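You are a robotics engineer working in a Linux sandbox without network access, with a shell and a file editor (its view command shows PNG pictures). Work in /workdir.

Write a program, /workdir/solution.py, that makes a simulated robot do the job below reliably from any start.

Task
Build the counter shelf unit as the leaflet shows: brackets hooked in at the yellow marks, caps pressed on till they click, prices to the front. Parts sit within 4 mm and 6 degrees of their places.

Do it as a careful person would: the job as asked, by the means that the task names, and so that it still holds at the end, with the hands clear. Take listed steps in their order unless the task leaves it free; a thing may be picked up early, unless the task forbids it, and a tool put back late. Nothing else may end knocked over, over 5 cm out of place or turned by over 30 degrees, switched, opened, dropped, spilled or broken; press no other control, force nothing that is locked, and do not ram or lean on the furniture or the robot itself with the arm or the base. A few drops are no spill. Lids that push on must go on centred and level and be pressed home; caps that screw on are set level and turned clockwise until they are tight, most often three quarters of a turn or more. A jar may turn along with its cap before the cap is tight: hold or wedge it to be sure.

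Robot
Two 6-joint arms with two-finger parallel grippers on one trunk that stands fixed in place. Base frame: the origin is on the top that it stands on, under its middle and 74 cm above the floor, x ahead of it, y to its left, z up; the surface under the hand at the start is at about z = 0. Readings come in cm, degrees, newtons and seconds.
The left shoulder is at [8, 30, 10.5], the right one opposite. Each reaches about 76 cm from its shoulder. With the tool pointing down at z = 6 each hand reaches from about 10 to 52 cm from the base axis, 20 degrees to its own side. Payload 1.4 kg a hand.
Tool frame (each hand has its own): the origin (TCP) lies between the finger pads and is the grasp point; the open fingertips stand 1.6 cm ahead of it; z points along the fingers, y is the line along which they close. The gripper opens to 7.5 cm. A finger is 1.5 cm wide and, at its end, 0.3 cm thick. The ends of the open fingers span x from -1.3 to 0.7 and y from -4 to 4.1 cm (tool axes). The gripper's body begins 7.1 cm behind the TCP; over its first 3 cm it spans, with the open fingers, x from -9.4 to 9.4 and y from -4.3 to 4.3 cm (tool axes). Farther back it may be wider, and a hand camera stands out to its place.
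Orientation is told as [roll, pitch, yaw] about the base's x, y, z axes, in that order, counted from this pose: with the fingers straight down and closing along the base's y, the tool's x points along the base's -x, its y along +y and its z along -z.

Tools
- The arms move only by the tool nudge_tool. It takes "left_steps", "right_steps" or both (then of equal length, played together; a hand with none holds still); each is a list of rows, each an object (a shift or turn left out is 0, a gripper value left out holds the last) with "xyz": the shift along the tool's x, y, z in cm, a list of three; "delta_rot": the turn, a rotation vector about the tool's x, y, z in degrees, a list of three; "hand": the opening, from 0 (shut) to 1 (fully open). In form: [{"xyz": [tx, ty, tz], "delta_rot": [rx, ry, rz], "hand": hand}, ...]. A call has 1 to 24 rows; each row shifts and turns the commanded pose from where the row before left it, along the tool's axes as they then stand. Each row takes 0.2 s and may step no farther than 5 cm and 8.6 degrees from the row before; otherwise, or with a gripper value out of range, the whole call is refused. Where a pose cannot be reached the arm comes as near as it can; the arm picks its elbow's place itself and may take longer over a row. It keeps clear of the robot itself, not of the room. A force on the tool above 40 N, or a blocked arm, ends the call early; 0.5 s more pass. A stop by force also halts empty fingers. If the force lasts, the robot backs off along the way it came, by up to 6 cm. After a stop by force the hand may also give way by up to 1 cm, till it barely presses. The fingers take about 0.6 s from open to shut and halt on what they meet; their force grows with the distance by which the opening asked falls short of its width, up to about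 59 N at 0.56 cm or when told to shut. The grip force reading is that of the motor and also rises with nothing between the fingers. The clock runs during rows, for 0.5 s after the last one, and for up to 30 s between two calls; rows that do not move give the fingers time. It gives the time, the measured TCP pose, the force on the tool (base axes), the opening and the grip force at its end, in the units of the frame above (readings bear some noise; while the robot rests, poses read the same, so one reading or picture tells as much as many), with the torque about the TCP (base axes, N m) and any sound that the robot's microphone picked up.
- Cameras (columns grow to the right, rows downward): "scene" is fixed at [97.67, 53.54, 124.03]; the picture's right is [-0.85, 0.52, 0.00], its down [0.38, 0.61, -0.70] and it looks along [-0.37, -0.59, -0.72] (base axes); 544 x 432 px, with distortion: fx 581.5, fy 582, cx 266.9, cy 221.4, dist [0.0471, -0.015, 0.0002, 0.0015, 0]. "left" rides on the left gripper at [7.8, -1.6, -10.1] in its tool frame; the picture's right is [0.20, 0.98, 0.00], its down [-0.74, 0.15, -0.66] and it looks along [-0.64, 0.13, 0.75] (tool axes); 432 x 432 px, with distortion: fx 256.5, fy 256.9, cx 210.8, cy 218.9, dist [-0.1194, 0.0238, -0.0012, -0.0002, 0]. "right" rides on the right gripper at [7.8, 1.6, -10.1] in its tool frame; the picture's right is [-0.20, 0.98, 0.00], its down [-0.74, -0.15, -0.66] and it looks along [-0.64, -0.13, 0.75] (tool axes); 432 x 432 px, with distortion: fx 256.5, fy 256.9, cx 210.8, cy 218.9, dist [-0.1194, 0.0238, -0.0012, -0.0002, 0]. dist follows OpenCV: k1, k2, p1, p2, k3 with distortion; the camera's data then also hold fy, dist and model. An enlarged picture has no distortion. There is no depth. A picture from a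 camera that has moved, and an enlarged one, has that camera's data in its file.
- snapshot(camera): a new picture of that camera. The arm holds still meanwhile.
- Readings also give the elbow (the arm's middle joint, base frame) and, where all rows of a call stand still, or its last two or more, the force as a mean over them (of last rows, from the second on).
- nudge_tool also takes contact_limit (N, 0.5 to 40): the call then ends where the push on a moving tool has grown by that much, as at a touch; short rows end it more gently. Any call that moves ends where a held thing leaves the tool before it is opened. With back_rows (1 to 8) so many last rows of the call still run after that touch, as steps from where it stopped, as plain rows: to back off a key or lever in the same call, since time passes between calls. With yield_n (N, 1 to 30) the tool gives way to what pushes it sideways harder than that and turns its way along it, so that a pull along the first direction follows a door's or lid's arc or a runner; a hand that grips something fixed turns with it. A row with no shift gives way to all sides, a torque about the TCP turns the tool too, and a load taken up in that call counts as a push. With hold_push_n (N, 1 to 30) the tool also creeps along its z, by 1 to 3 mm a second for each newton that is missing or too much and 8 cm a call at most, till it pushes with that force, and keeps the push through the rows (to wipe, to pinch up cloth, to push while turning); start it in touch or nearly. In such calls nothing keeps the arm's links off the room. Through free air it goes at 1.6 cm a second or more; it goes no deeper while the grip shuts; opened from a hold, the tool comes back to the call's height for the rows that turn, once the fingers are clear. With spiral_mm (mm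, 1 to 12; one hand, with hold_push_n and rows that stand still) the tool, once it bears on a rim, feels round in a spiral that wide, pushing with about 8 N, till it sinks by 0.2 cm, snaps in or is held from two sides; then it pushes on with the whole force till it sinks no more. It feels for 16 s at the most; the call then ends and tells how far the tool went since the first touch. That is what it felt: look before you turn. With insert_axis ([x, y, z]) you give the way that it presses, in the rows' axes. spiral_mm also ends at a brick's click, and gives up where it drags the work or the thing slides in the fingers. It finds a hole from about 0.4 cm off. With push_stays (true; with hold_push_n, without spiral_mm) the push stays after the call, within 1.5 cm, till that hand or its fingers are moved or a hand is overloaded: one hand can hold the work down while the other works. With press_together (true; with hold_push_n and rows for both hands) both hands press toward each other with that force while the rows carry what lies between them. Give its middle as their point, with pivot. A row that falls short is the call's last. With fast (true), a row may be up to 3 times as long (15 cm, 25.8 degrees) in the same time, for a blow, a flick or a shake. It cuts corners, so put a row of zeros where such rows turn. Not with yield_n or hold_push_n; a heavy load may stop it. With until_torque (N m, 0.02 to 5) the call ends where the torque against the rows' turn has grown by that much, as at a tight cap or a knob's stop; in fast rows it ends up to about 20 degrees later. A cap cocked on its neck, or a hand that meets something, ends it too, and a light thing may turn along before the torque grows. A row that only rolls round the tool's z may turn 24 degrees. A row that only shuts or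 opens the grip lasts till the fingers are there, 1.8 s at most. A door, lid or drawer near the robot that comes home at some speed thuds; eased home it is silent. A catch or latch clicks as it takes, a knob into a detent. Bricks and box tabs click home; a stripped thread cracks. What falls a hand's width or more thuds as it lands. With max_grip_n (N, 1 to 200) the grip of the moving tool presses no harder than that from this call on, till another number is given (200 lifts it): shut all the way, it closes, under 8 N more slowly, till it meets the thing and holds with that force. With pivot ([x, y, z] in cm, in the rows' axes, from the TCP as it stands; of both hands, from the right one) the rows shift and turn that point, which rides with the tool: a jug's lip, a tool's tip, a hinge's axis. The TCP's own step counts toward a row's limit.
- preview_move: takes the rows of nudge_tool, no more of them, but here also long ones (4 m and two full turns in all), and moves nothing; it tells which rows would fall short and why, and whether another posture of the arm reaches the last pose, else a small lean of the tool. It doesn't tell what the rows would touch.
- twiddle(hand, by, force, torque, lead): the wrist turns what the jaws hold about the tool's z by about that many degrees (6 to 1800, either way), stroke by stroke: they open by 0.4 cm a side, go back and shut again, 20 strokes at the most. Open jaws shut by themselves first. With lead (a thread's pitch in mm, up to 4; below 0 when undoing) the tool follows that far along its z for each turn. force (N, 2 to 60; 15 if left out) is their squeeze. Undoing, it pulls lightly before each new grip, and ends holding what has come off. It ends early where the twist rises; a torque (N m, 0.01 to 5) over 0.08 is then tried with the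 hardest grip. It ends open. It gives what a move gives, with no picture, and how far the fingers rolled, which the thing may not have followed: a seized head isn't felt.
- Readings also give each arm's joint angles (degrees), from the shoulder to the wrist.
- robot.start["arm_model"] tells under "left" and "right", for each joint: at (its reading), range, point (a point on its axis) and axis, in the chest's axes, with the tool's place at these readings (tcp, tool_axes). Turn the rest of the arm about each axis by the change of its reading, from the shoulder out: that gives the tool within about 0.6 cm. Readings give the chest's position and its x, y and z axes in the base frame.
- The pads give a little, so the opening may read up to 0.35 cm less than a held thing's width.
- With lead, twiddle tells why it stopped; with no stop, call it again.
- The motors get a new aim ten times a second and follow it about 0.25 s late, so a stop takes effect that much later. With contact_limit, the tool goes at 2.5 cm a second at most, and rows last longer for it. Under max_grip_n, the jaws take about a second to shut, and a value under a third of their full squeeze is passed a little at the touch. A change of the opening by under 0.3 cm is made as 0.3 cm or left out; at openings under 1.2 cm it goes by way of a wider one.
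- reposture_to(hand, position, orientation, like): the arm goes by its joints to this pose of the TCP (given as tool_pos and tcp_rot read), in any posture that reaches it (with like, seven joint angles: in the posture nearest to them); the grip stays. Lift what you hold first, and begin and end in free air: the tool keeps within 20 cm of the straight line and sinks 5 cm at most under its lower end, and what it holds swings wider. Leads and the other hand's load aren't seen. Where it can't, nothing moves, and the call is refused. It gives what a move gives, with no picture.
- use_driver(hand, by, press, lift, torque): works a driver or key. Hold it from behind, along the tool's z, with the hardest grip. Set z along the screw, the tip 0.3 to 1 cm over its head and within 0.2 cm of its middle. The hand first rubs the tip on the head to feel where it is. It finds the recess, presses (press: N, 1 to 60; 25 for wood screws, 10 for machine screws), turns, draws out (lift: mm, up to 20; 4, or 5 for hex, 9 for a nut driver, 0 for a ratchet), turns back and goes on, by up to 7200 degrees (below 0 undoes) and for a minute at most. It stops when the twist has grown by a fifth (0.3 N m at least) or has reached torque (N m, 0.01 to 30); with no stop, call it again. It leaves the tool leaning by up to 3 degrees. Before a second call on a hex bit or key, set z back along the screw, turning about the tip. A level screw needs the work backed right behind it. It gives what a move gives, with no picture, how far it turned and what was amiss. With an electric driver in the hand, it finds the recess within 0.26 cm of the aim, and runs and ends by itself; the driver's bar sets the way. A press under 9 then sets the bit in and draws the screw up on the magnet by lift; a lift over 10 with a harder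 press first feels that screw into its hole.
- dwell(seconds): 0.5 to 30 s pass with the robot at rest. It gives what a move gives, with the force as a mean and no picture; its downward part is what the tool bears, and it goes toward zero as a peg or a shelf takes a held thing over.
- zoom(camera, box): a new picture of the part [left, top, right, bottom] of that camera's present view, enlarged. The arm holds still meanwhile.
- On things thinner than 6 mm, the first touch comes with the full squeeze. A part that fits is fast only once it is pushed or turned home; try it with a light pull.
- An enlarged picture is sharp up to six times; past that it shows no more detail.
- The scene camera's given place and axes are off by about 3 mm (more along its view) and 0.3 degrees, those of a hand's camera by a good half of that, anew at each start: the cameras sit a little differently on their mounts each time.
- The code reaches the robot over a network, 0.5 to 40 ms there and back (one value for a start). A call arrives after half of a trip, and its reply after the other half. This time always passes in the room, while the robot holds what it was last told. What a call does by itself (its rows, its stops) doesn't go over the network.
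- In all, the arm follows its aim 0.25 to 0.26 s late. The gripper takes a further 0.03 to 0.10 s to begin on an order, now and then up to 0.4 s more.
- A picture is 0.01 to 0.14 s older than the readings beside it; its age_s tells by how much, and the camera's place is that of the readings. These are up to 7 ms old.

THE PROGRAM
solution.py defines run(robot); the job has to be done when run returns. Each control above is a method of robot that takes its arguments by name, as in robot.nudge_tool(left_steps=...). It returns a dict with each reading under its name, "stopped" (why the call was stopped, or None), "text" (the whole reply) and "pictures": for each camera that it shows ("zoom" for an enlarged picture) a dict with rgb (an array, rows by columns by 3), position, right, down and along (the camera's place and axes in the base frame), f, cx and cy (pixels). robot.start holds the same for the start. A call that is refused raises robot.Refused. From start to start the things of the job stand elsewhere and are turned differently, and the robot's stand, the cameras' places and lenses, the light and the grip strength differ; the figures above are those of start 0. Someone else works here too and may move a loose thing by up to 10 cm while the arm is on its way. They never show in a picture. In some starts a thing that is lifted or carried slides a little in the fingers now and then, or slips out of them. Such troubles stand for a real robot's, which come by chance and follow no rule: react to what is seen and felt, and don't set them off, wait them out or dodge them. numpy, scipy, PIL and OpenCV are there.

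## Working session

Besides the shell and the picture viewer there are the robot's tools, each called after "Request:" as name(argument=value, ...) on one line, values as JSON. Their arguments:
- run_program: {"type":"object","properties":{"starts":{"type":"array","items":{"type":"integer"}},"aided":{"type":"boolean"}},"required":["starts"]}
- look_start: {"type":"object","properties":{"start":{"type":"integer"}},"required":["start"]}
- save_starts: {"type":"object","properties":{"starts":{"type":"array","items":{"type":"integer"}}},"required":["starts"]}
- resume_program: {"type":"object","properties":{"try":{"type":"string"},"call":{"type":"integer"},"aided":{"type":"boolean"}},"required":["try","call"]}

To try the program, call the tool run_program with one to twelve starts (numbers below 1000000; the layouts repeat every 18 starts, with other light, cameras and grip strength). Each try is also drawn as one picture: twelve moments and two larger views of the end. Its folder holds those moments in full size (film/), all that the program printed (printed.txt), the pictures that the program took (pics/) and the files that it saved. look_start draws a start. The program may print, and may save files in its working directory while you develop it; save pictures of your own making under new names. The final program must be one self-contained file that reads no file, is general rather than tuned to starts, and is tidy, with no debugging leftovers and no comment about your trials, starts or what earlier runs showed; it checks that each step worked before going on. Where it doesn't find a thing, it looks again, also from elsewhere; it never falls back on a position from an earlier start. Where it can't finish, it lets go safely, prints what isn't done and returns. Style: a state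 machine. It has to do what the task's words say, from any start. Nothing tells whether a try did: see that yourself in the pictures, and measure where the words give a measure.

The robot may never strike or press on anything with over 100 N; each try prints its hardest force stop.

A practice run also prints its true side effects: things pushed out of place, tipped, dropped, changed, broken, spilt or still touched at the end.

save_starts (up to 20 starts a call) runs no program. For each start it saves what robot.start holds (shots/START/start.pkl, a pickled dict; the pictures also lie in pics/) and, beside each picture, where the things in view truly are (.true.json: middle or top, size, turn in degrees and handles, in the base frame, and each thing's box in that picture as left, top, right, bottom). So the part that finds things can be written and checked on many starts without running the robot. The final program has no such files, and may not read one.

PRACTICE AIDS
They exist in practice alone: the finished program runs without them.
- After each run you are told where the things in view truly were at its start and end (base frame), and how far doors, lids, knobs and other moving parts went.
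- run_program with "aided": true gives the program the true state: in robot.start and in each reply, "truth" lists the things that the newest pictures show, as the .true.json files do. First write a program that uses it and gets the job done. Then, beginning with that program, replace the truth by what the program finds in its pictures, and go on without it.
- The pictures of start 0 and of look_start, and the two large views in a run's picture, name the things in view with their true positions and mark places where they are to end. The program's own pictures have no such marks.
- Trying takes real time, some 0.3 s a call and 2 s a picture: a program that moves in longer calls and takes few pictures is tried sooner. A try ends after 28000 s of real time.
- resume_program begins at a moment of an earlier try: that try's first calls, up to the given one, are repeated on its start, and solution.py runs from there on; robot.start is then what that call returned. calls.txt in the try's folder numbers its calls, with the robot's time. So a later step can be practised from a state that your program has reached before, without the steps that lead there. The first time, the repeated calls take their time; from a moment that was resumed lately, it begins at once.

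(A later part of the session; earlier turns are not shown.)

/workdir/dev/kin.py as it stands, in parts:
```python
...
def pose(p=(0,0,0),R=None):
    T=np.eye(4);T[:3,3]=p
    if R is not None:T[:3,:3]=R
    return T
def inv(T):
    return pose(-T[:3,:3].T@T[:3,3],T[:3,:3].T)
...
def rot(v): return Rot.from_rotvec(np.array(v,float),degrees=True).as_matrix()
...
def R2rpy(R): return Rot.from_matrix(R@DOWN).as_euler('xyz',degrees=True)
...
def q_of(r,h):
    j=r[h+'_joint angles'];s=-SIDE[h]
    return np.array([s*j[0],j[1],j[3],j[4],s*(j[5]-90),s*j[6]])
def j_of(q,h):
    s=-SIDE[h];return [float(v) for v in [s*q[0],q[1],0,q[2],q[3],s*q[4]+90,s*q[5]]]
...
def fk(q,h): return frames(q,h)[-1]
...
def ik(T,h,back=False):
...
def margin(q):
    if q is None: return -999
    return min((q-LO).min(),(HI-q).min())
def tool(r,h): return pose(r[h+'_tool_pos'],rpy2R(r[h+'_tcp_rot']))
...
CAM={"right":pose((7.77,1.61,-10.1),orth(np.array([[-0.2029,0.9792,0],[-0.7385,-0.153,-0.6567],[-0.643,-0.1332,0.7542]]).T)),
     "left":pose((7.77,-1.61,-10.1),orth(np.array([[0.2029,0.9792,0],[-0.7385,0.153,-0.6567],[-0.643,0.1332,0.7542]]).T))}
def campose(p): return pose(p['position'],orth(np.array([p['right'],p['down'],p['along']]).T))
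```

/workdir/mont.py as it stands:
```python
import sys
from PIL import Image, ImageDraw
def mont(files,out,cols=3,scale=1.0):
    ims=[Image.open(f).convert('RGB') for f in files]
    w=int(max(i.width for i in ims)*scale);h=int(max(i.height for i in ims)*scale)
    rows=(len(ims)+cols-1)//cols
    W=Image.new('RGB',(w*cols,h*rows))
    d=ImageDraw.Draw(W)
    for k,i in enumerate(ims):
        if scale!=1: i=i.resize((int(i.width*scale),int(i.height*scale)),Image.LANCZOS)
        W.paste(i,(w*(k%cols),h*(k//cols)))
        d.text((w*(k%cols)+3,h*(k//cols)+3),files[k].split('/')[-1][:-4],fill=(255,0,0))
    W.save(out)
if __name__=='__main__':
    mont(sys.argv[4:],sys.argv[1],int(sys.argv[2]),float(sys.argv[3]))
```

```bash
cd /workdir; cat $(ls -d runs/* | tail -1)/printed.txt
```

```text
/workdir/runs/004_start2 ['.link', 'solution.py', 'printed.txt', 'pics']
start 0.0 [39.75, -29.55, 11.88] [0.4, 1.7, -0.2] [-0.2, -0.7, -0.2] [0.02, 0.0, 0.01] [0.5, 26.3, 0.0, 73.7, 81.7, 89.6, 0.7] None ['scene', 'right', 'left'] 0.0
zero 0.8 [39.76, -29.52, 11.88] [0.4, 1.7, -0.2] [0.6, -0.1, -1.1] [-0.04, 0.01, 0.02] [0.5, 26.3, 0.0, 73.7, 81.6, 89.6, 0.7] None [] 0.5
time_s: 0.8
left_tool_pos: [39.66, 29.45, 11.24]
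left_tcp_rot: [-0.5, 1.1, 0.0]
left_contact_force: [-0.4, 0.6, -0.8]
left_mean force: [-0.09, -0.24, 0.07]
left_ft_torque: [0.0, -0.01, 0.0]
left_opening: 7.5
left_grasp_force: 0.1
left_joint angles: [0.6, 25.3, 0.0, 76.5, 79.2, 89.5, 0.6]
left_elbow: [19.3, 29.89, 34.41]
right_tool_pos: [39.76, -29.52, 11.88]
right_tcp_rot: [0.4, 1.7, -0.2]
right_contact_force: [0.6, -0.1, -1.1]
right_mean force: [0.34, 0.19, 0.23]
right_ft_torque: [-0.04, 0.01, 0.02]
right_opening: 7.5
right_grasp_force: 0.0
right_joint angles: [0.5, 26.3, 0.0, 73.7, 81.6, 89.6, 0.7]
right_elbow: [19.69, -29.91, 34.2]
right joints allow a turn about the tool's z of: [120.0, -120.0]
chest position: [-0.01, 0.01, 10.51]
chest axes: [[1.0, 0.0, 0.0], [0.0, 1.0, 0.0], [0.0, 0.0, 1.0]] dict_keys(['stopped', 'text', 'time_s', 'left_tool_pos', 'left_tcp_rot', 'left_contact_force', 'left_mean force', 'left_ft_torque', 'left_opening', 'left_grasp_force', 'left_joint angles', 'left_elbow', 'right_tool_pos', 'right_tcp_rot', 'right_contact_force', 'right_mean force', 'right_ft_torque', 'right_opening', 'right_grasp_force', 'right_joint angles', 'right_elbow', "right joints allow a turn about the tool's z of", 'chest position', 'chest axes', 'pictures'])
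zero 1.5 [39.76, -29.52, 11.88] [0.4, 1.7, -0.2] [0.5, -0.3, -0.5] [0.01, 0.03, -0.02] [0.5, 26.3, 0.0, 73.7, 81.6, 89.6, 0.7] None [] 0.8
up3 2.4 [39.62, -29.47, 14.61] [0.4, 1.2, -0.1] [1.4, 0.6, -0.5] [-0.01, 0.01, 0.0] [0.6, 26.3, 0.0, 67.5, 87.4, 89.6, 0.7] None [] 1.5
[0.2, 0, 0] 3.1 [39.59, -29.53, 14.61] [0.4, 1.3, -0.2] [-0.1, -0.6, 0.7] [0.03, 0.01, -0.01] [0.5, 26.3, 0.0, 67.5, 87.5, 89.6, 0.7] None [] 2.1
[0.2, 0, 0] 3.9 [39.39, -29.57, 14.35] [0.4, 1.9, -0.2] [0.6, 0.4, 0.2] [0.0, 0.01, -0.01] [0.5, 26.3, 0.0, 68.2, 87.4, 89.6, 0.7] None [] 2.5
[0.2, 0, 0] 4.6 [39.13, -29.47, 14.21] [0.4, 2.2, -0.1] [3.2, 0.0, 0.5] [-0.02, 0.01, 0.01] [0.6, 25.9, 0.0, 69.2, 87.1, 89.6, 0.7] None [] 3.1
[0.2, 0, 0] 5.3 [38.99, -29.54, 14.23] [0.4, 2.3, -0.2] [1.2, -0.4, 0.4] [0.01, 0.0, 0.01] [0.5, 25.5, 0.0, 69.7, 87.0, 89.6, 0.7] None [] 3.8
[0.2, 0, 0] 6.1 [38.7, -29.57, 14.29] [0.4, 2.3, -0.2] [0.0, 0.0, -0.6] [0.03, -0.05, 0.02] [0.4, 24.8, 0.0, 70.5, 86.9, 89.6, 0.7] None [] 4.5
[-0.2, 0, 0] 6.8 [38.74, -29.52, 14.27] [0.4, 2.2, -0.2] [0.0, -0.4, 0.0] [0.0, 0.02, 0.02] [0.5, 24.9, 0.0, 70.5, 86.8, 89.6, 0.7] None [] 4.9
[-0.2, 0, 0] 7.6 [38.94, -29.5, 14.53] [0.4, 1.6, -0.2] [0.0, 0.4, -0.1] [-0.02, -0.01, 0.01] [0.5, 24.9, 0.0, 69.8, 86.9, 89.6, 0.7] None [] 5.5
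[-0.2, 0, 0] 8.3 [38.99, -29.55, 14.52] [0.4, 1.5, -0.2] [-1.2, -0.1, -0.4] [0.01, 0.02, 0.03] [0.5, 24.9, 0.0, 69.8, 86.8, 89.6, 0.7] None [] 6.1
[-0.2, 0, 0] 9.1 [39.34, -29.54, 14.51] [0.4, 1.2, -0.2] [-2.7, 0.7, -0.5] [-0.02, -0.03, 0.01] [0.5, 25.5, 0.0, 68.8, 86.9, 89.6, 0.7] None [] 6.6
[-0.2, 0, 0] 9.8 [39.63, -29.5, 14.49] [0.4, 1.1, -0.1] [-1.8, -0.8, -2.3] [0.01, -0.04, 0.03] [0.6, 26.1, 0.0, 68.0, 87.0, 89.6, 0.7] None [] 7.2
[0, 0.2, 0] 10.6 [39.66, -29.41, 14.56] [0.4, 1.1, 0.0] [-0.6, -0.7, -1.0] [0.02, -0.03, -0.01] [0.7, 26.2, 0.0, 67.8, 87.1, 89.6, 0.8] None [] 7.8
[0, 0.2, 0] 11.3 [39.68, -29.36, 14.54] [0.4, 1.1, -0.1] [-1.7, -1.4, 0.0] [-0.02, 0.0, 0.01] [0.8, 26.2, 0.0, 67.8, 87.1, 89.6, 0.9] None [] 8.6
[0, 0.2, 0] 12.1 [39.67, -29.11, 14.6] [0.4, 1.1, -0.1] [-1.4, -1.3, -2.1] [-0.01, 0.01, -0.01] [1.1, 26.3, 0.0, 67.5, 87.3, 89.6, 1.2] None [] 9.1
[0, 0.2, 0] 12.8 [39.69, -29.02, 14.6] [0.4, 1.0, -0.1] [-1.9, 0.3, -1.8] [-0.04, 0.01, -0.01] [1.3, 26.3, 0.0, 67.5, 87.3, 89.6, 1.4] None [] 9.6
[0, 0.2, 0] 13.6 [39.71, -28.81, 14.61] [0.4, 1.0, -0.1] [-1.9, -0.8, -1.3] [-0.01, 0.01, 0.02] [1.6, 26.3, 0.0, 67.5, 87.3, 89.6, 1.7] None [] 10.2
[0, -0.2, 0] 14.3 [39.74, -28.83, 14.61] [0.4, 1.0, -0.1] [-1.8, -0.7, -0.3] [-0.01, 0.05, -0.05] [1.5, 26.3, 0.0, 67.5, 87.2, 89.6, 1.7] None [] 10.8
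[0, -0.2, 0] 15.0 [39.72, -28.95, 14.57] [0.4, 1.0, -0.3] [-1.6, 0.2, -0.8] [-0.02, 0.0, 0.0] [1.3, 26.3, 0.0, 67.5, 87.2, 89.6, 1.6] None [] 11.4
[0, -0.2, 0] 15.8 [39.76, -29.0, 14.56] [0.4, 1.1, -0.3] [-0.3, 0.3, -0.6] [0.01, 0.02, -0.01] [1.3, 26.5, 0.0, 67.2, 87.3, 89.6, 1.6] None [] 11.9
[0, -0.2, 0] 16.5 [39.75, -29.14, 14.57] [0.4, 1.1, -0.4] [-1.6, 0.8, -1.3] [-0.01, 0.0, -0.03] [1.1, 26.5, 0.0, 67.2, 87.3, 89.6, 1.5] None [] 12.6
[0, -0.2, 0] 17.3 [39.8, -29.36, 14.55] [0.4, 1.1, -0.4] [-0.6, -0.7, 0.0] [0.03, -0.02, 0.0] [0.8, 26.5, 0.0, 67.2, 87.3, 89.6, 1.2] None [] 13.1
[0, 0, 0.2] 18.0 [39.82, -29.37, 14.55] [0.4, 1.0, -0.4] [0.3, -0.9, 0.1] [0.0, 0.02, 0.02] [0.7, 26.5, 0.0, 67.2, 87.3, 89.6, 1.2] None [] 13.7
[0, 0, 0.2] 18.8 [39.84, -29.36, 14.51] [0.4, 1.0, -0.5] [0.3, 0.5, 0.2] [-0.02, -0.06, -0.01] [0.7, 26.5, 0.0, 67.3, 87.1, 89.6, 1.2] None [] 14.4
[0, 0, 0.2] 19.5 [39.76, -29.46, 14.11] [0.4, 1.3, -0.5] [0.4, -0.2, 0.7] [-0.02, -0.01, 0.03] [0.6, 26.5, 0.0, 68.3, 86.5, 89.6, 1.0] None [] 15.0
[0, 0, 0.2] 20.3 [39.62, -29.46, 13.72] [0.4, 1.8, -0.5] [1.1, 0.4, 1.3] [0.0, 0.01, 0.0] [0.6, 26.5, 0.0, 69.4, 85.9, 89.6, 1.0] None [] 15.6
[0, 0, 0.2] 21.0 [39.6, -29.5, 13.39] [0.4, 2.0, -0.4] [1.2, -0.3, 0.2] [0.0, 0.03, -0.02] [0.5, 26.5, 0.0, 70.1, 85.4, 89.6, 1.0] None [] 16.2
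[0, 0, -0.2] 21.8 [39.58, -29.49, 13.4] [0.4, 2.0, -0.4] [0.0, 0.0, 0.5] [0.01, 0.02, 0.0] [0.5, 26.5, 0.0, 70.1, 85.4, 89.6, 1.0] None [] 17.2
[0, 0, -0.2] 22.5 [39.59, -29.46, 13.56] [0.4, 1.9, -0.4] [-1.6, -0.5, -1.1] [-0.01, -0.04, 0.01] [0.6, 26.5, 0.0, 69.7, 85.7, 89.6, 1.0] None [] 17.8
[0, 0, -0.2] 23.2 [39.67, -29.4, 13.78] [0.4, 1.6, -0.3] [-0.8, -0.2, -0.3] [-0.02, -0.01, -0.04] [0.7, 26.5, 0.0, 69.1, 86.0, 89.6, 1.0] None [] 18.5
[0, 0, -0.2] 24.0 [39.77, -29.44, 14.11] [0.4, 1.3, -0.3] [-0.7, -1.2, -0.5] [0.01, 0.01, 0.0] [0.6, 26.5, 0.0, 68.3, 86.5, 89.6, 1.0] None [] 19.0
[0, 0, -0.2] 24.7 [39.79, -29.43, 14.43] [0.4, 1.1, -0.4] [-0.8, 0.7, -0.8] [0.02, -0.02, 0.03] [0.6, 26.5, 0.0, 67.5, 87.0, 89.6, 1.0] None [] 19.5
y10 26.1 [39.89, -22.72, 14.38] [0.4, 0.9, 0.0] [-2.4, -0.9, -1.0] [0.0, -0.02, 0.01] [10.5, 28.3, 0.0, 65.0, 87.5, 89.4, 10.5] None [] 20.4
y-10 27.6 [39.74, -32.49, 13.8] [0.5, 2.0, -0.2] [0.5, 1.0, 0.1] [0.0, 0.02, -0.03] [-3.9, 27.3, 0.0, 68.0, 86.7, 89.6, -3.7] None [] 21.8
dwell 30.2 [39.75, -32.51, 13.81] [0.5, 1.9, -0.3] [0.7, -0.3, 0.9] [-0.01, 0.03, 0.0] [-3.9, 27.2, 0.0, 68.1, 86.6, 89.6, -3.6] None [] 23.4
time_s: 30.2
left_tool_pos: [39.65, 29.46, 11.24]
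left_tcp_rot: [-0.5, 1.1, 0.0]
left_contact_force: [-0.3, 0.3, 0.1]
left_mean force: [0.08, -0.1, 0.11]
left_ft_torque: [0.02, -0.01, -0.01]
left_opening: 7.5
left_grasp_force: 0.1
left_joint angles: [0.6, 25.3, 0.0, 76.5, 79.2, 89.5, 0.6]
left_elbow: [19.3, 29.89, 34.41]
right_tool_pos: [39.75, -32.51, 13.81]
right_tcp_rot: [0.5, 1.9, -0.3]
right_contact_force: [0.7, -0.3, 0.9]
right_mean force: [1.06, 0.04, 0.26]
right_ft_torque: [-0.01, 0.03, 0.0]
right_opening: 7.5
right_grasp_force: 0.0
right_joint angles: [-3.9, 27.2, 0.0, 68.1, 86.6, 89.6, -3.6]
right_elbow: [20.0, -30.99, 34.0]
chest position: [-0.01, 0.01, 10.51]
chest axes: [[1.0, 0.0, 0.0], [0.0, 1.0, 0.0], [0.0, 0.0, 1.0]]
{'stopped': None, 'text': 'right hand would fall short: row 1, 2, 3, 4, 5 (row 1: joint 4 at its end (1 is at the shoulder); short by 2.5 cm and 0.0 degrees; no clear posture reaches the last pose from here; it does with the tool turned by [0.0, -30.0, 0.0] degrees about the base axes)', 'right hand would fall short': 'row 1, 2, 3, 4, 5 (row 1: joint 4 at its end (1 is at the shoulder); short by 2.5 cm and 0.0 degrees; no clear posture reaches the last pose from here; it does with the tool turned by [0.0, -30.0, 0.0] degrees about the base axes)', 'pictures': {}}
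taken dict_keys(['stopped', 'text', 'taken', 'pictures']) 24.098215341567993
2.07 times; it has an f, cx and cy of its own dict_keys(['stopped', 'text', '2.07 times; it has an f, cx and cy of its own', 'pictures']) (432, 432, 3) 24.517035961151123
2.07 times; it has an f, cx and cy of its own dict_keys(['stopped', 'text', '2.07 times; it has an f, cx and cy of its own', 'pictures']) (432, 432, 3) 24.921090364456177
0.86 times; it has an f, cx and cy of its own dict_keys(['stopped', 'text', '0.86 times; it has an f, cx and cy of its own', 'pictures']) (432, 432, 3) 25.366798400878906
rep 31.4 [39.81, -30.1, 25.76] [0.3, -31.0, -0.1] [-0.9, -0.7, 0.4] [0.0, -0.01, 0.0] [-0.4, 2.0, 0.0, 74.0, 73.0, 89.6, -0.3] None [] 26.2
time_s: 31.4
left_tool_pos: [39.65, 29.45, 11.24]
left_tcp_rot: [-0.5, 1.1, -0.1]
left_contact_force: [1.1, -0.2, -0.7]
left_ft_torque: [0.0, -0.02, 0.0]
left_opening: 7.5
left_grasp_force: 0.0
left_joint angles: [0.6, 25.3, 0.0, 76.5, 79.2, 89.5, 0.6]
left_elbow: [19.3, 29.89, 34.41]
right_tool_pos: [39.81, -30.1, 25.76]
right_tcp_rot: [0.3, -31.0, -0.1]
right_contact_force: [-0.9, -0.7, 0.4]
right_ft_torque: [0.0, -0.01, 0.0]
right_opening: 7.5
right_grasp_force: 0.0
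right_joint angles: [-0.4, 2.0, 0.0, 74.0, 73.0, 89.6, -0.3]
right_elbow: [8.91, -30.0, 36.9]
chest position: [-0.01, 0.01, 10.51]
chest axes: [[1.0, 0.0, 0.0], [0.0, 1.0, 0.0], [0.0, 0.0, 1.0]]
```

```bash
cd /workdir; cat > dev/ex.py <<'E'
from kin import *
import cv2,time,pickle
STD=set('stopped text time_s pictures truth'.split())|{'chest position','chest axes'}
def extra(r): return {k:v for k,v in r.items() if k not in STD and not k.startswith(('left_','right_')) and 'joints allow' not in k}
def show(tag,r,h='right'):
    print(tag,r['time_s'],r[h+'_tool_pos'],r[h+'_tcp_rot'],r[h+'_contact_force'],q_of(r,h).round(1).tolist(),r[h+'_opening'],r['stopped'],extra(r))
def proj(p,X):
    T=inv(campose(p));x=np.atleast_2d(X)@T[:3,:3].T+T[:3,3];u=x[:,:2]/x[:,2:]
    if p.get('dist') is not None:
        k=p['dist'];r2=(u**2).sum(1,keepdims=True);u=u*(1+k[0]*r2+k[1]*r2**2)
    return u*(p['f'],p.get('fy',p['f']))+(p['cx'],p['cy']),x[:,2]
def zoom_at(robot,cam,p,X,size):
    u,z=proj(p,np.array(X,float));u=u[0];s=max(size/2*p['f']/z[0],30)
    box=[int(u[0]-s),int(u[1]-s),int(u[0]+s),int(u[1]+s)]
    try: return robot.zoom(camera=cam,box=box)
    except robot.Refused as e: print('refused',e)
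def lookq(h,eye,tgt,row=-0.3):
    eye=np.array(eye,float);d=np.array(tgt)-eye;d/=np.linalg.norm(d)
    c=np.array([0,row,1.]);c/=np.linalg.norm(c)
    R0=Rot.align_vectors([d],[c])[0].as_matrix();best=(-999,None)
    for a in range(0,360,5):
        T=pose(eye,rot(d*a)@R0)@inv(CAM[h]);q=ik(T,h);m=min(margin(q),8)+0.05*T[2,3]
        if m>best[0]:best=(m,q)
    return best[1]
def rep(robot,h,q):
    T=fk(q,h)
    try:
        r=robot.reposture_to(hand=h,position=T[:3,3].tolist(),orientation=R2rpy(T[:3,:3]).tolist(),like=j_of(q,h))
    except robot.Refused as e:
        print('refused',e);return robot.dwell(seconds=0.5)
    show('rep %s'%np.round(q,1),r,h);return r
E
cat > dev/t.py <<'E'
from ex import *
np.set_printoptions(precision=1,suppress=True)
for h,e,t in [('left',(24,28,32),(28.5,8.2,22)),('left',(20,10,48),(28.5,8.2,27)),('left',(25,9,50),(28.5,8.2,27)),('left',(10,18,35),(28.5,8.2,22)),('left',(50,24,22),(47,4,2)),('left',(55,14,30),(38.5,8,22)),
 ('right',(20,-36,30),(21.5,-37,5)),('right',(42,-56,20),(44,-38,4)),('right',(32,-48,22),(41,-38,4)),('right',(38,-22,22),(44,-15.5,1)),('right',(20,-50,22),(24,-46,2)),('right',(38,-62,35),(8,-66,15)),('right',(12,-8,25),(25,1,2))]:
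  for row in (-0.3,-0.65):
    q=lookq(h,e,t,row);print(h,e,q,margin(q),q is not None and fk(q,h)[:3,3])
E
cd dev; python3 t.py
```

```text
left (24, 28, 32) [-28.9 -22.2  88.9  78.9  23.6  65.7] 9.123280896214311 [25.9 15.6 29.1]
left (24, 28, 32) [-16.3 -24.6  87.6  79.1  44.9  70.6] 8.897149888916559 [25.1 15.2 32.7]
left (20, 10, 48) [ -27.5  -23.2   80.9   85.3   13.2 -117.6] 0.3766336035483988 [24.1 12.  36. ]
left (20, 10, 48) [ -38.2  -17.3   64.9  105.3   -5.2 -133.8] -17.320156565719955 [22.2 15.1 36.4]
left (25, 9, 50) [ -26.7   -8.4   60.2  101.7   14.6 -126.3] -13.731617560344958 [25.9 11.5 37.4]
left (25, 9, 50) [ -41.4    4.2   30.5  129.6   -2.6 -156.1] -41.561270347663935 [22.8 13.7 38.3]
left (10, 18, 35) [-34.9 -23.7  85.7  79.4   8.9 -25.1] 8.610655906388104 [21.3 13.9 30.6]
left (10, 18, 35) [-62.6 -21.2  77.   79.2 -25.2 -17.8] 8.796050810445124 [21.6 12.6 34.6]
left (50, 24, 22) [-19.9  29.7  60.5  79.3  19.9 100.3] 8.725517098951897 [47.6 13.3 15.3]
left (50, 24, 22) [   8.1   27.5   94.5   68.7   50.1 -107.8] 10.242605647166656 [44.5 19.9 11.2]
left (55, 14, 30) None -999 False
left (55, 14, 30) None -999 False
right (20, -36, 30) [-73.8 -61.3 131.9  91.2 -22.1 117.5] -3.15276321383692 [ 17.9 -35.5  17.3]
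right (20, -36, 30) [-60.9 -11.3 101.2  91.8  -7.9  36.2] -3.8234466813343744 [ 18.5 -42.5  19. ]
right (42, -56, 20) [-51.1  29.7  94.9  79.2 -54.1 109.7] 8.270005332702993 [ 40.  -46.8  11.2]
right (42, -56, 20) [-51.   29.4  83.2  99.5 -38.3 120.8] -11.458890606422301 [ 36.6 -46.6  13.1]
right (32, -48, 22) [-16.4  12.7  86.3  75.4 -11.1 -76. ] 12.608171219821244 [ 38.6 -40.6  13.8]
right (32, -48, 22) [-20.9   8.4  85.7  74.4 -26.6 -79.8] 13.56179549051474 [ 39.7 -39.1  17. ]
right (38, -22, 22) [ 29.2  31.1  68.   78.8   7.5 -47.4] 9.154349212651923 [ 42.4 -15.8  11.6]
right (38, -22, 22) [ 22.3  30.2  61.3  75.1  -6.4 -34.3] 12.926196558895782 [ 45.1 -14.6  14.3]
right (20, -50, 22) [-23.8  -5.5 115.5  72.2   8.3 -82.4] 15.783726582889315 [ 24.4 -45.4  10.8]
right (20, -50, 22) [-28.5  -6.  108.   76.1  -7.5 -82.7] 11.912235852680979 [ 26.7 -43.7  13.1]
right (38, -62, 35) [ -33.2   31.3   43.4  131.    50.5 -154.7] -42.99571264142702 [ 26.9 -60.4  28.6]
right (38, -62, 35) None -999 False
right (12, -8, 25) [63.   9.1 84.8 76.9  4.3 17.3] 11.09195143332282 [19.9 -2.6 16.5]
right (12, -8, 25) [66.1  1.2 88.3 67.5 13.5 16.9] 20.510196093174713 [21.5 -1.4 19.5]
```

```bash
cd /workdir; cat > solution.py <<'E'
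import sys,os,time
sys.path.insert(0,'/workdir/dev')
from ex import *
def run(robot):
    sc=robot.start['pictures']['scene']
    th=robot.start['truth']
    print(type(th), th if not isinstance(th,list) else len(th))
    zoom_at(robot,'scene',sc,(39.7,-29.5,22),32)
    r=rep(robot,'right',np.array([0,-20,80,70,0,0.]))
    r=rep(robot,'left',np.array([20,-30,90,70,0,0.]))
    for X,s in [((38.5,8.2,23),12),((38.5,8.2,13),12),((38.5,8.2,4),12),((47,3,2),12),((26,3,2),12),((45,-5,4),14),((42,-25.6,3),10),((50,-25.6,4),10),((46,-18,1),12),((21.5,-37,4),12),((21.5,-16,4),12),((47,-46,2),12),((25,-46,2),12),((28,-26,2),34),((36,0,2),40),((45,-26,2),34),((36,-55,2),36)]:
        zoom_at(robot,'scene',sc,X,s)
    def look(h,e,t,sizes,row=-0.3):
        q=lookq(h,e,t,row);rep(robot,h,q)
        p=robot.snapshot(camera=h)['pictures'][h]
        for X,s in sizes: zoom_at(robot,h,p,X,s)
    look('left',(24,30,36),(28.5,8.2,24),[((28.5,8.2,26),9),((38.5,8.2,26),9)],-0.5)
    look('left',(19,11,48),(28.5,8.2,27),[((28.5,8.2,27),8),((38.5,8.2,27),8),((25,3,2),14)])
    look('left',(24,30,38),(28.5,8.2,24),[],-0.5)
    r=rep(robot,'left',np.array([20,-30,90,70,0,0.]))
    look('right',(38,-22,24),(44,-15.5,1),[((44,-15.5,1),8),((40,-25.6,5),8),((46,-8.9,5),10)],-0.65)
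    look('right',(32,-48,22),(41,-38,4),[((41,-38.2,4),9),((50,-38.2,5),9)],-0.65)
    look('right',(20,-50,24),(24,-46,2),[((24,-45,2),9),((21.5,-37,5),8)],-0.65)
    r=rep(robot,'right',np.array([0,-20,80,70,0,0.]))
    for q in ([0,10,70,70,0,0],[0,10,70,70,0,90],[0,10,70,20,-80,0],[0,10,70,20,0,0],[0,10,70,20,0,90]):
        r=rep(robot,'right',np.array(q,float));T=tool(r,'right')
        zoom_at(robot,'scene',sc,T[:3,3]-8*T[:3,2],30)
E
```

```text
(no output)
```

Request:
run_program(starts=[2], aided=true)

```text
start 2: the program ran to its end; ended at 22 s after 56 calls; force stops 0; side effects: none; picture: runs/005_start2/film.png
truly, at the start (base frame, cm): shelf unit base middle [27.8, -26.5, 2.6], turned 90.0 degrees; slotted upright middle [38.5, 8.2, 13.9], turned 90.0 degrees; slotted upright middle [28.5, 8.2, 13.9], turned 90.0 degrees; back panel middle [36.5, -8.9, 3.9], turned 180.0 degrees; back panel middle [36.5, -5.6, 3.9], turned 180.0 degrees; back panel middle [36.5, -2.3, 3.9], turned 180.0 degrees; shelf bracket middle [45.9, -38.2, 3.5], turned 90.0 degrees; shelf bracket middle [45.9, -34.0, 3.5], turned 90.0 degrees; small shelf middle [35.7, -61.7, 2.3], turned -180.0 degrees; price rail middle [36.5, 1.0, 1.7], turned -180.0 degrees; shelf bracket middle [45.9, -29.8, 3.5], turned 90.0 degrees; shelf bracket middle [45.9, -25.6, 3.5], turned 90.0 degrees; small shelf middle [35.7, -49.3, 2.3], turned -180.0 degrees; price rail middle [36.5, 4.2, 1.7], turned -180.0 degrees; post cap middle [47.9, -20.0, 1.3], turned 90.0 degrees; post cap middle [43.9, -15.5, 1.3], turned 90.0 degrees
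truly, at the end (base frame, cm): shelf unit base middle [27.8, -26.5, 2.6], turned 90.0 degrees; slotted upright middle [38.5, 8.2, 13.9], turned 90.0 degrees; slotted upright middle [28.5, 8.2, 13.9], turned 90.0 degrees; back panel middle [36.5, -8.9, 3.9], turned 180.0 degrees; back panel middle [36.5, -5.6, 3.9], turned 180.0 degrees; back panel middle [36.5, -2.3, 3.9], turned 180.0 degrees; shelf bracket middle [45.9, -38.2, 3.5], turned 90.0 degrees; shelf bracket middle [45.9, -34.0, 3.5], turned 90.0 degrees; small shelf middle [35.7, -61.7, 2.3], turned -180.0 degrees; price rail middle [36.5, 1.0, 1.7], turned -180.0 degrees; shelf bracket middle [45.9, -29.8, 3.5], turned 90.0 degrees; shelf bracket middle [45.9, -25.6, 3.5], turned 90.0 degrees; small shelf middle [35.7, -49.3, 2.3], turned -180.0 degrees; price rail middle [36.5, 4.2, 1.7], turned -180.0 degrees; post cap middle [47.9, -20.0, 1.3], turned 90.0 degrees; post cap middle [43.9, -15.5, 1.3], turned 90.0 degrees
  70.   0.   0.] 1.4 [32.57, -29.85, 34.28] [0.7, -50.5, -0.2] [1.2, 0.9, 1.3] [0.0, -20.3, 79.6, 70.2, -0.5, 0.1] 7.5 None {}
rep [ 20. -30.  90.  70.   0.   0.] 2.7 [27.11, 37.63, 32.34] [-0.3, -50.7, 20.4] [0.4, -0.2, -0.3] [19.9, -30.3, 89.6, 70.0, -0.1, -0.3] 7.5 None {}
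refused 444 is not a number from 0 to 432
rep [-22.5 -37.9  94.4  78.8  32.3  97.6] 4.8 [22.89, 17.59, 33.58] [51.7, -16.0, -141.2] [0.2, 0.6, -0.6] [-22.1, -37.7, 94.3, 78.1, 32.1, 97.6] 7.5 None {}
refused -24 is not a number from 0 to 432
rep [ -22.5  -23.6   81.5   85.1   18.8 -108.2] 7.0 [23.78, 12.29, 36.1] [-33.1, 25.8, 70.7] [-0.1, 0.6, -1.6] [-22.6, -23.6, 82.0, 84.7, 19.4, -107.7] 7.5 None {}
rep [-24.7 -39.7  94.1  80.6  28.6 106.9] 9.2 [21.85, 18.22, 33.91] [51.0, -6.8, -146.3] [0.0, 0.5, 1.0] [-24.7, -39.6, 93.7, 81.1, 28.0, 106.6] 7.5 None {}
rep [ 20. -30.  90.  70.   0.   0.] 10.7 [27.12, 37.48, 31.66] [0.0, -49.2, 19.3] [-1.2, 0.0, -1.1] [19.7, -30.0, 90.3, 70.5, 0.3, 0.3] 7.5 None {}
rep [ 25.4  28.8  59.8  78.7  -3.7 -42. ] 12.0 [44.02, -14.1, 15.79] [-6.2, -11.6, 68.1] [-1.2, -0.5, -1.3] [25.4, 28.5, 60.6, 78.1, -3.2, -41.7] 7.5 None {}
refused -250 is not a number from 0 to 432
rep [-20.9   8.4  85.7  74.4 -26.6 -79.8] 13.4 [39.84, -39.15, 16.89] [-7.4, -27.4, 63.0] [2.1, -0.6, 1.2] [-20.7, 8.8, 85.4, 74.5, -26.1, -79.3] 7.5 None {}
rep [-27.5  -7.7 105.6  79.9  -6.  -85.8] 14.5 [26.58, -43.45, 14.94] [-1.9, -6.4, 58.3] [1.4, -0.2, 0.4] [-27.1, -7.1, 104.9, 79.8, -6.2, -85.2] 7.5 None {}
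rep [  0. -20.  80.  70.   0.   0.] 15.9 [32.72, -29.97, 33.42] [0.2, -48.8, 0.2] [-0.8, -0.6, -0.5] [-0.2, -19.7, 80.5, 70.4, -0.5, -0.3] 7.5 None {}
rep [ 0. 10. 70. 70.  0.  0.] 17.0 [43.89, -29.86, 22.88] [0.0, -29.0, 0.2] [0.4, 0.2, -1.4] [0.2, 10.3, 71.2, 69.5, 0.0, -0.1] 7.5 None {}
rep [ 0. 10. 70. 70.  0. 90.] 18.3 [47.68, -25.63, 25.33] [29.3, -0.1, -89.5] [1.5, -0.4, 1.1] [-0.1, 10.3, 70.5, 69.9, -0.2, 89.4] 7.5 None {}
rep [  0.  10.  70.  20. -80.   0.] 19.7 [45.23, -13.62, 40.19] [80.5, -78.7, -0.7] [-1.0, -0.1, 0.1] [0.0, 10.4, 70.3, 19.9, -79.9, 0.7] 7.5 None {}
refused -22 is not a number from 0 to 432
rep [ 0. 10. 70. 20.  0.  0.] 20.9 [58.68, -29.96, 37.76] [0.9, -79.6, -0.8] [-0.4, -0.5, 0.8] [0.0, 10.2, 70.3, 20.0, -0.1, 0.1] 7.5 None {}
refused -18 is not a number from 0 to 432
rep [ 0. 10. 70. 20.  0. 90.] 22.3 [59.47, -25.55, 42.09] [79.6, -0.2, -89.9] [0.6, -0.2, 1.2] [0.1, 10.2, 70.3, 19.9, 0.0, 89.8] 7.5 None {}
refused -44 is not a number from 0 to 432
```

```bash
cd /workdir; R=runs/005_start2; head -c 300 $R/printed.txt; ls $R/pics/*.png | xargs -n1 basename | tr '\n' ' '; python3 mont.py tmp/a.png 3 1 $(ls $R/pics/*zoom*.png | head -9); python3 mont.py tmp/b.png 3 1 $(ls $R/pics/*zoom*.png | head -17 | tail -8);  python3 mont.py tmp/c.png 4 1 $(ls $R/pics/*.png | tail -n +21 | head -12); python3 mont.py tmp/d.png 3 1 $(ls $R/pics/*.png | tail -n +33)
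```

```text
<class 'list'> 16
rep [  0. -20.  80.  70.   0.   0.] 1.4 [32.57, -29.85, 34.28] [0.7, -50.5, -0.2] [1.2, 0.9, 1.3] [0.0, -20.3, 79.6, 70.2, -0.5, 0.1] 7.5 None {}
rep [ 20. -30.  90.  70.   0.   0.] 2.7 [27.11, 37.63, 32.34] [-0.3, -50.7, 20.4] [0.4, -0.2, -0.3] [19.9, -30.3, 89.6, 70.0, -0.1, -0.3000_left.png 000_right.png 000_scene.png 001_zoom.png 004_zoom.png 005_zoom.png 006_zoom.png 007_zoom.png 008_zoom.png 009_zoom.png 010_zoom.png 011_zoom.png 012_zoom.png 013_zoom.png 014_zoom.png 015_zoom.png 016_zoom.png 017_zoom.png 018_zoom.png 019_zoom.png 021_left.png 022_zoom.png 025_left.png 026_zoom.png 027_zoom.png 028_zoom.png 030_left.png 033_right.png 035_zoom.png 036_zoom.png 038_right.png 039_zoom.png 040_zoom.png 042_right.png 043_zoom.png 044_zoom.png 047_zoom.png 050_zoom.png 
```

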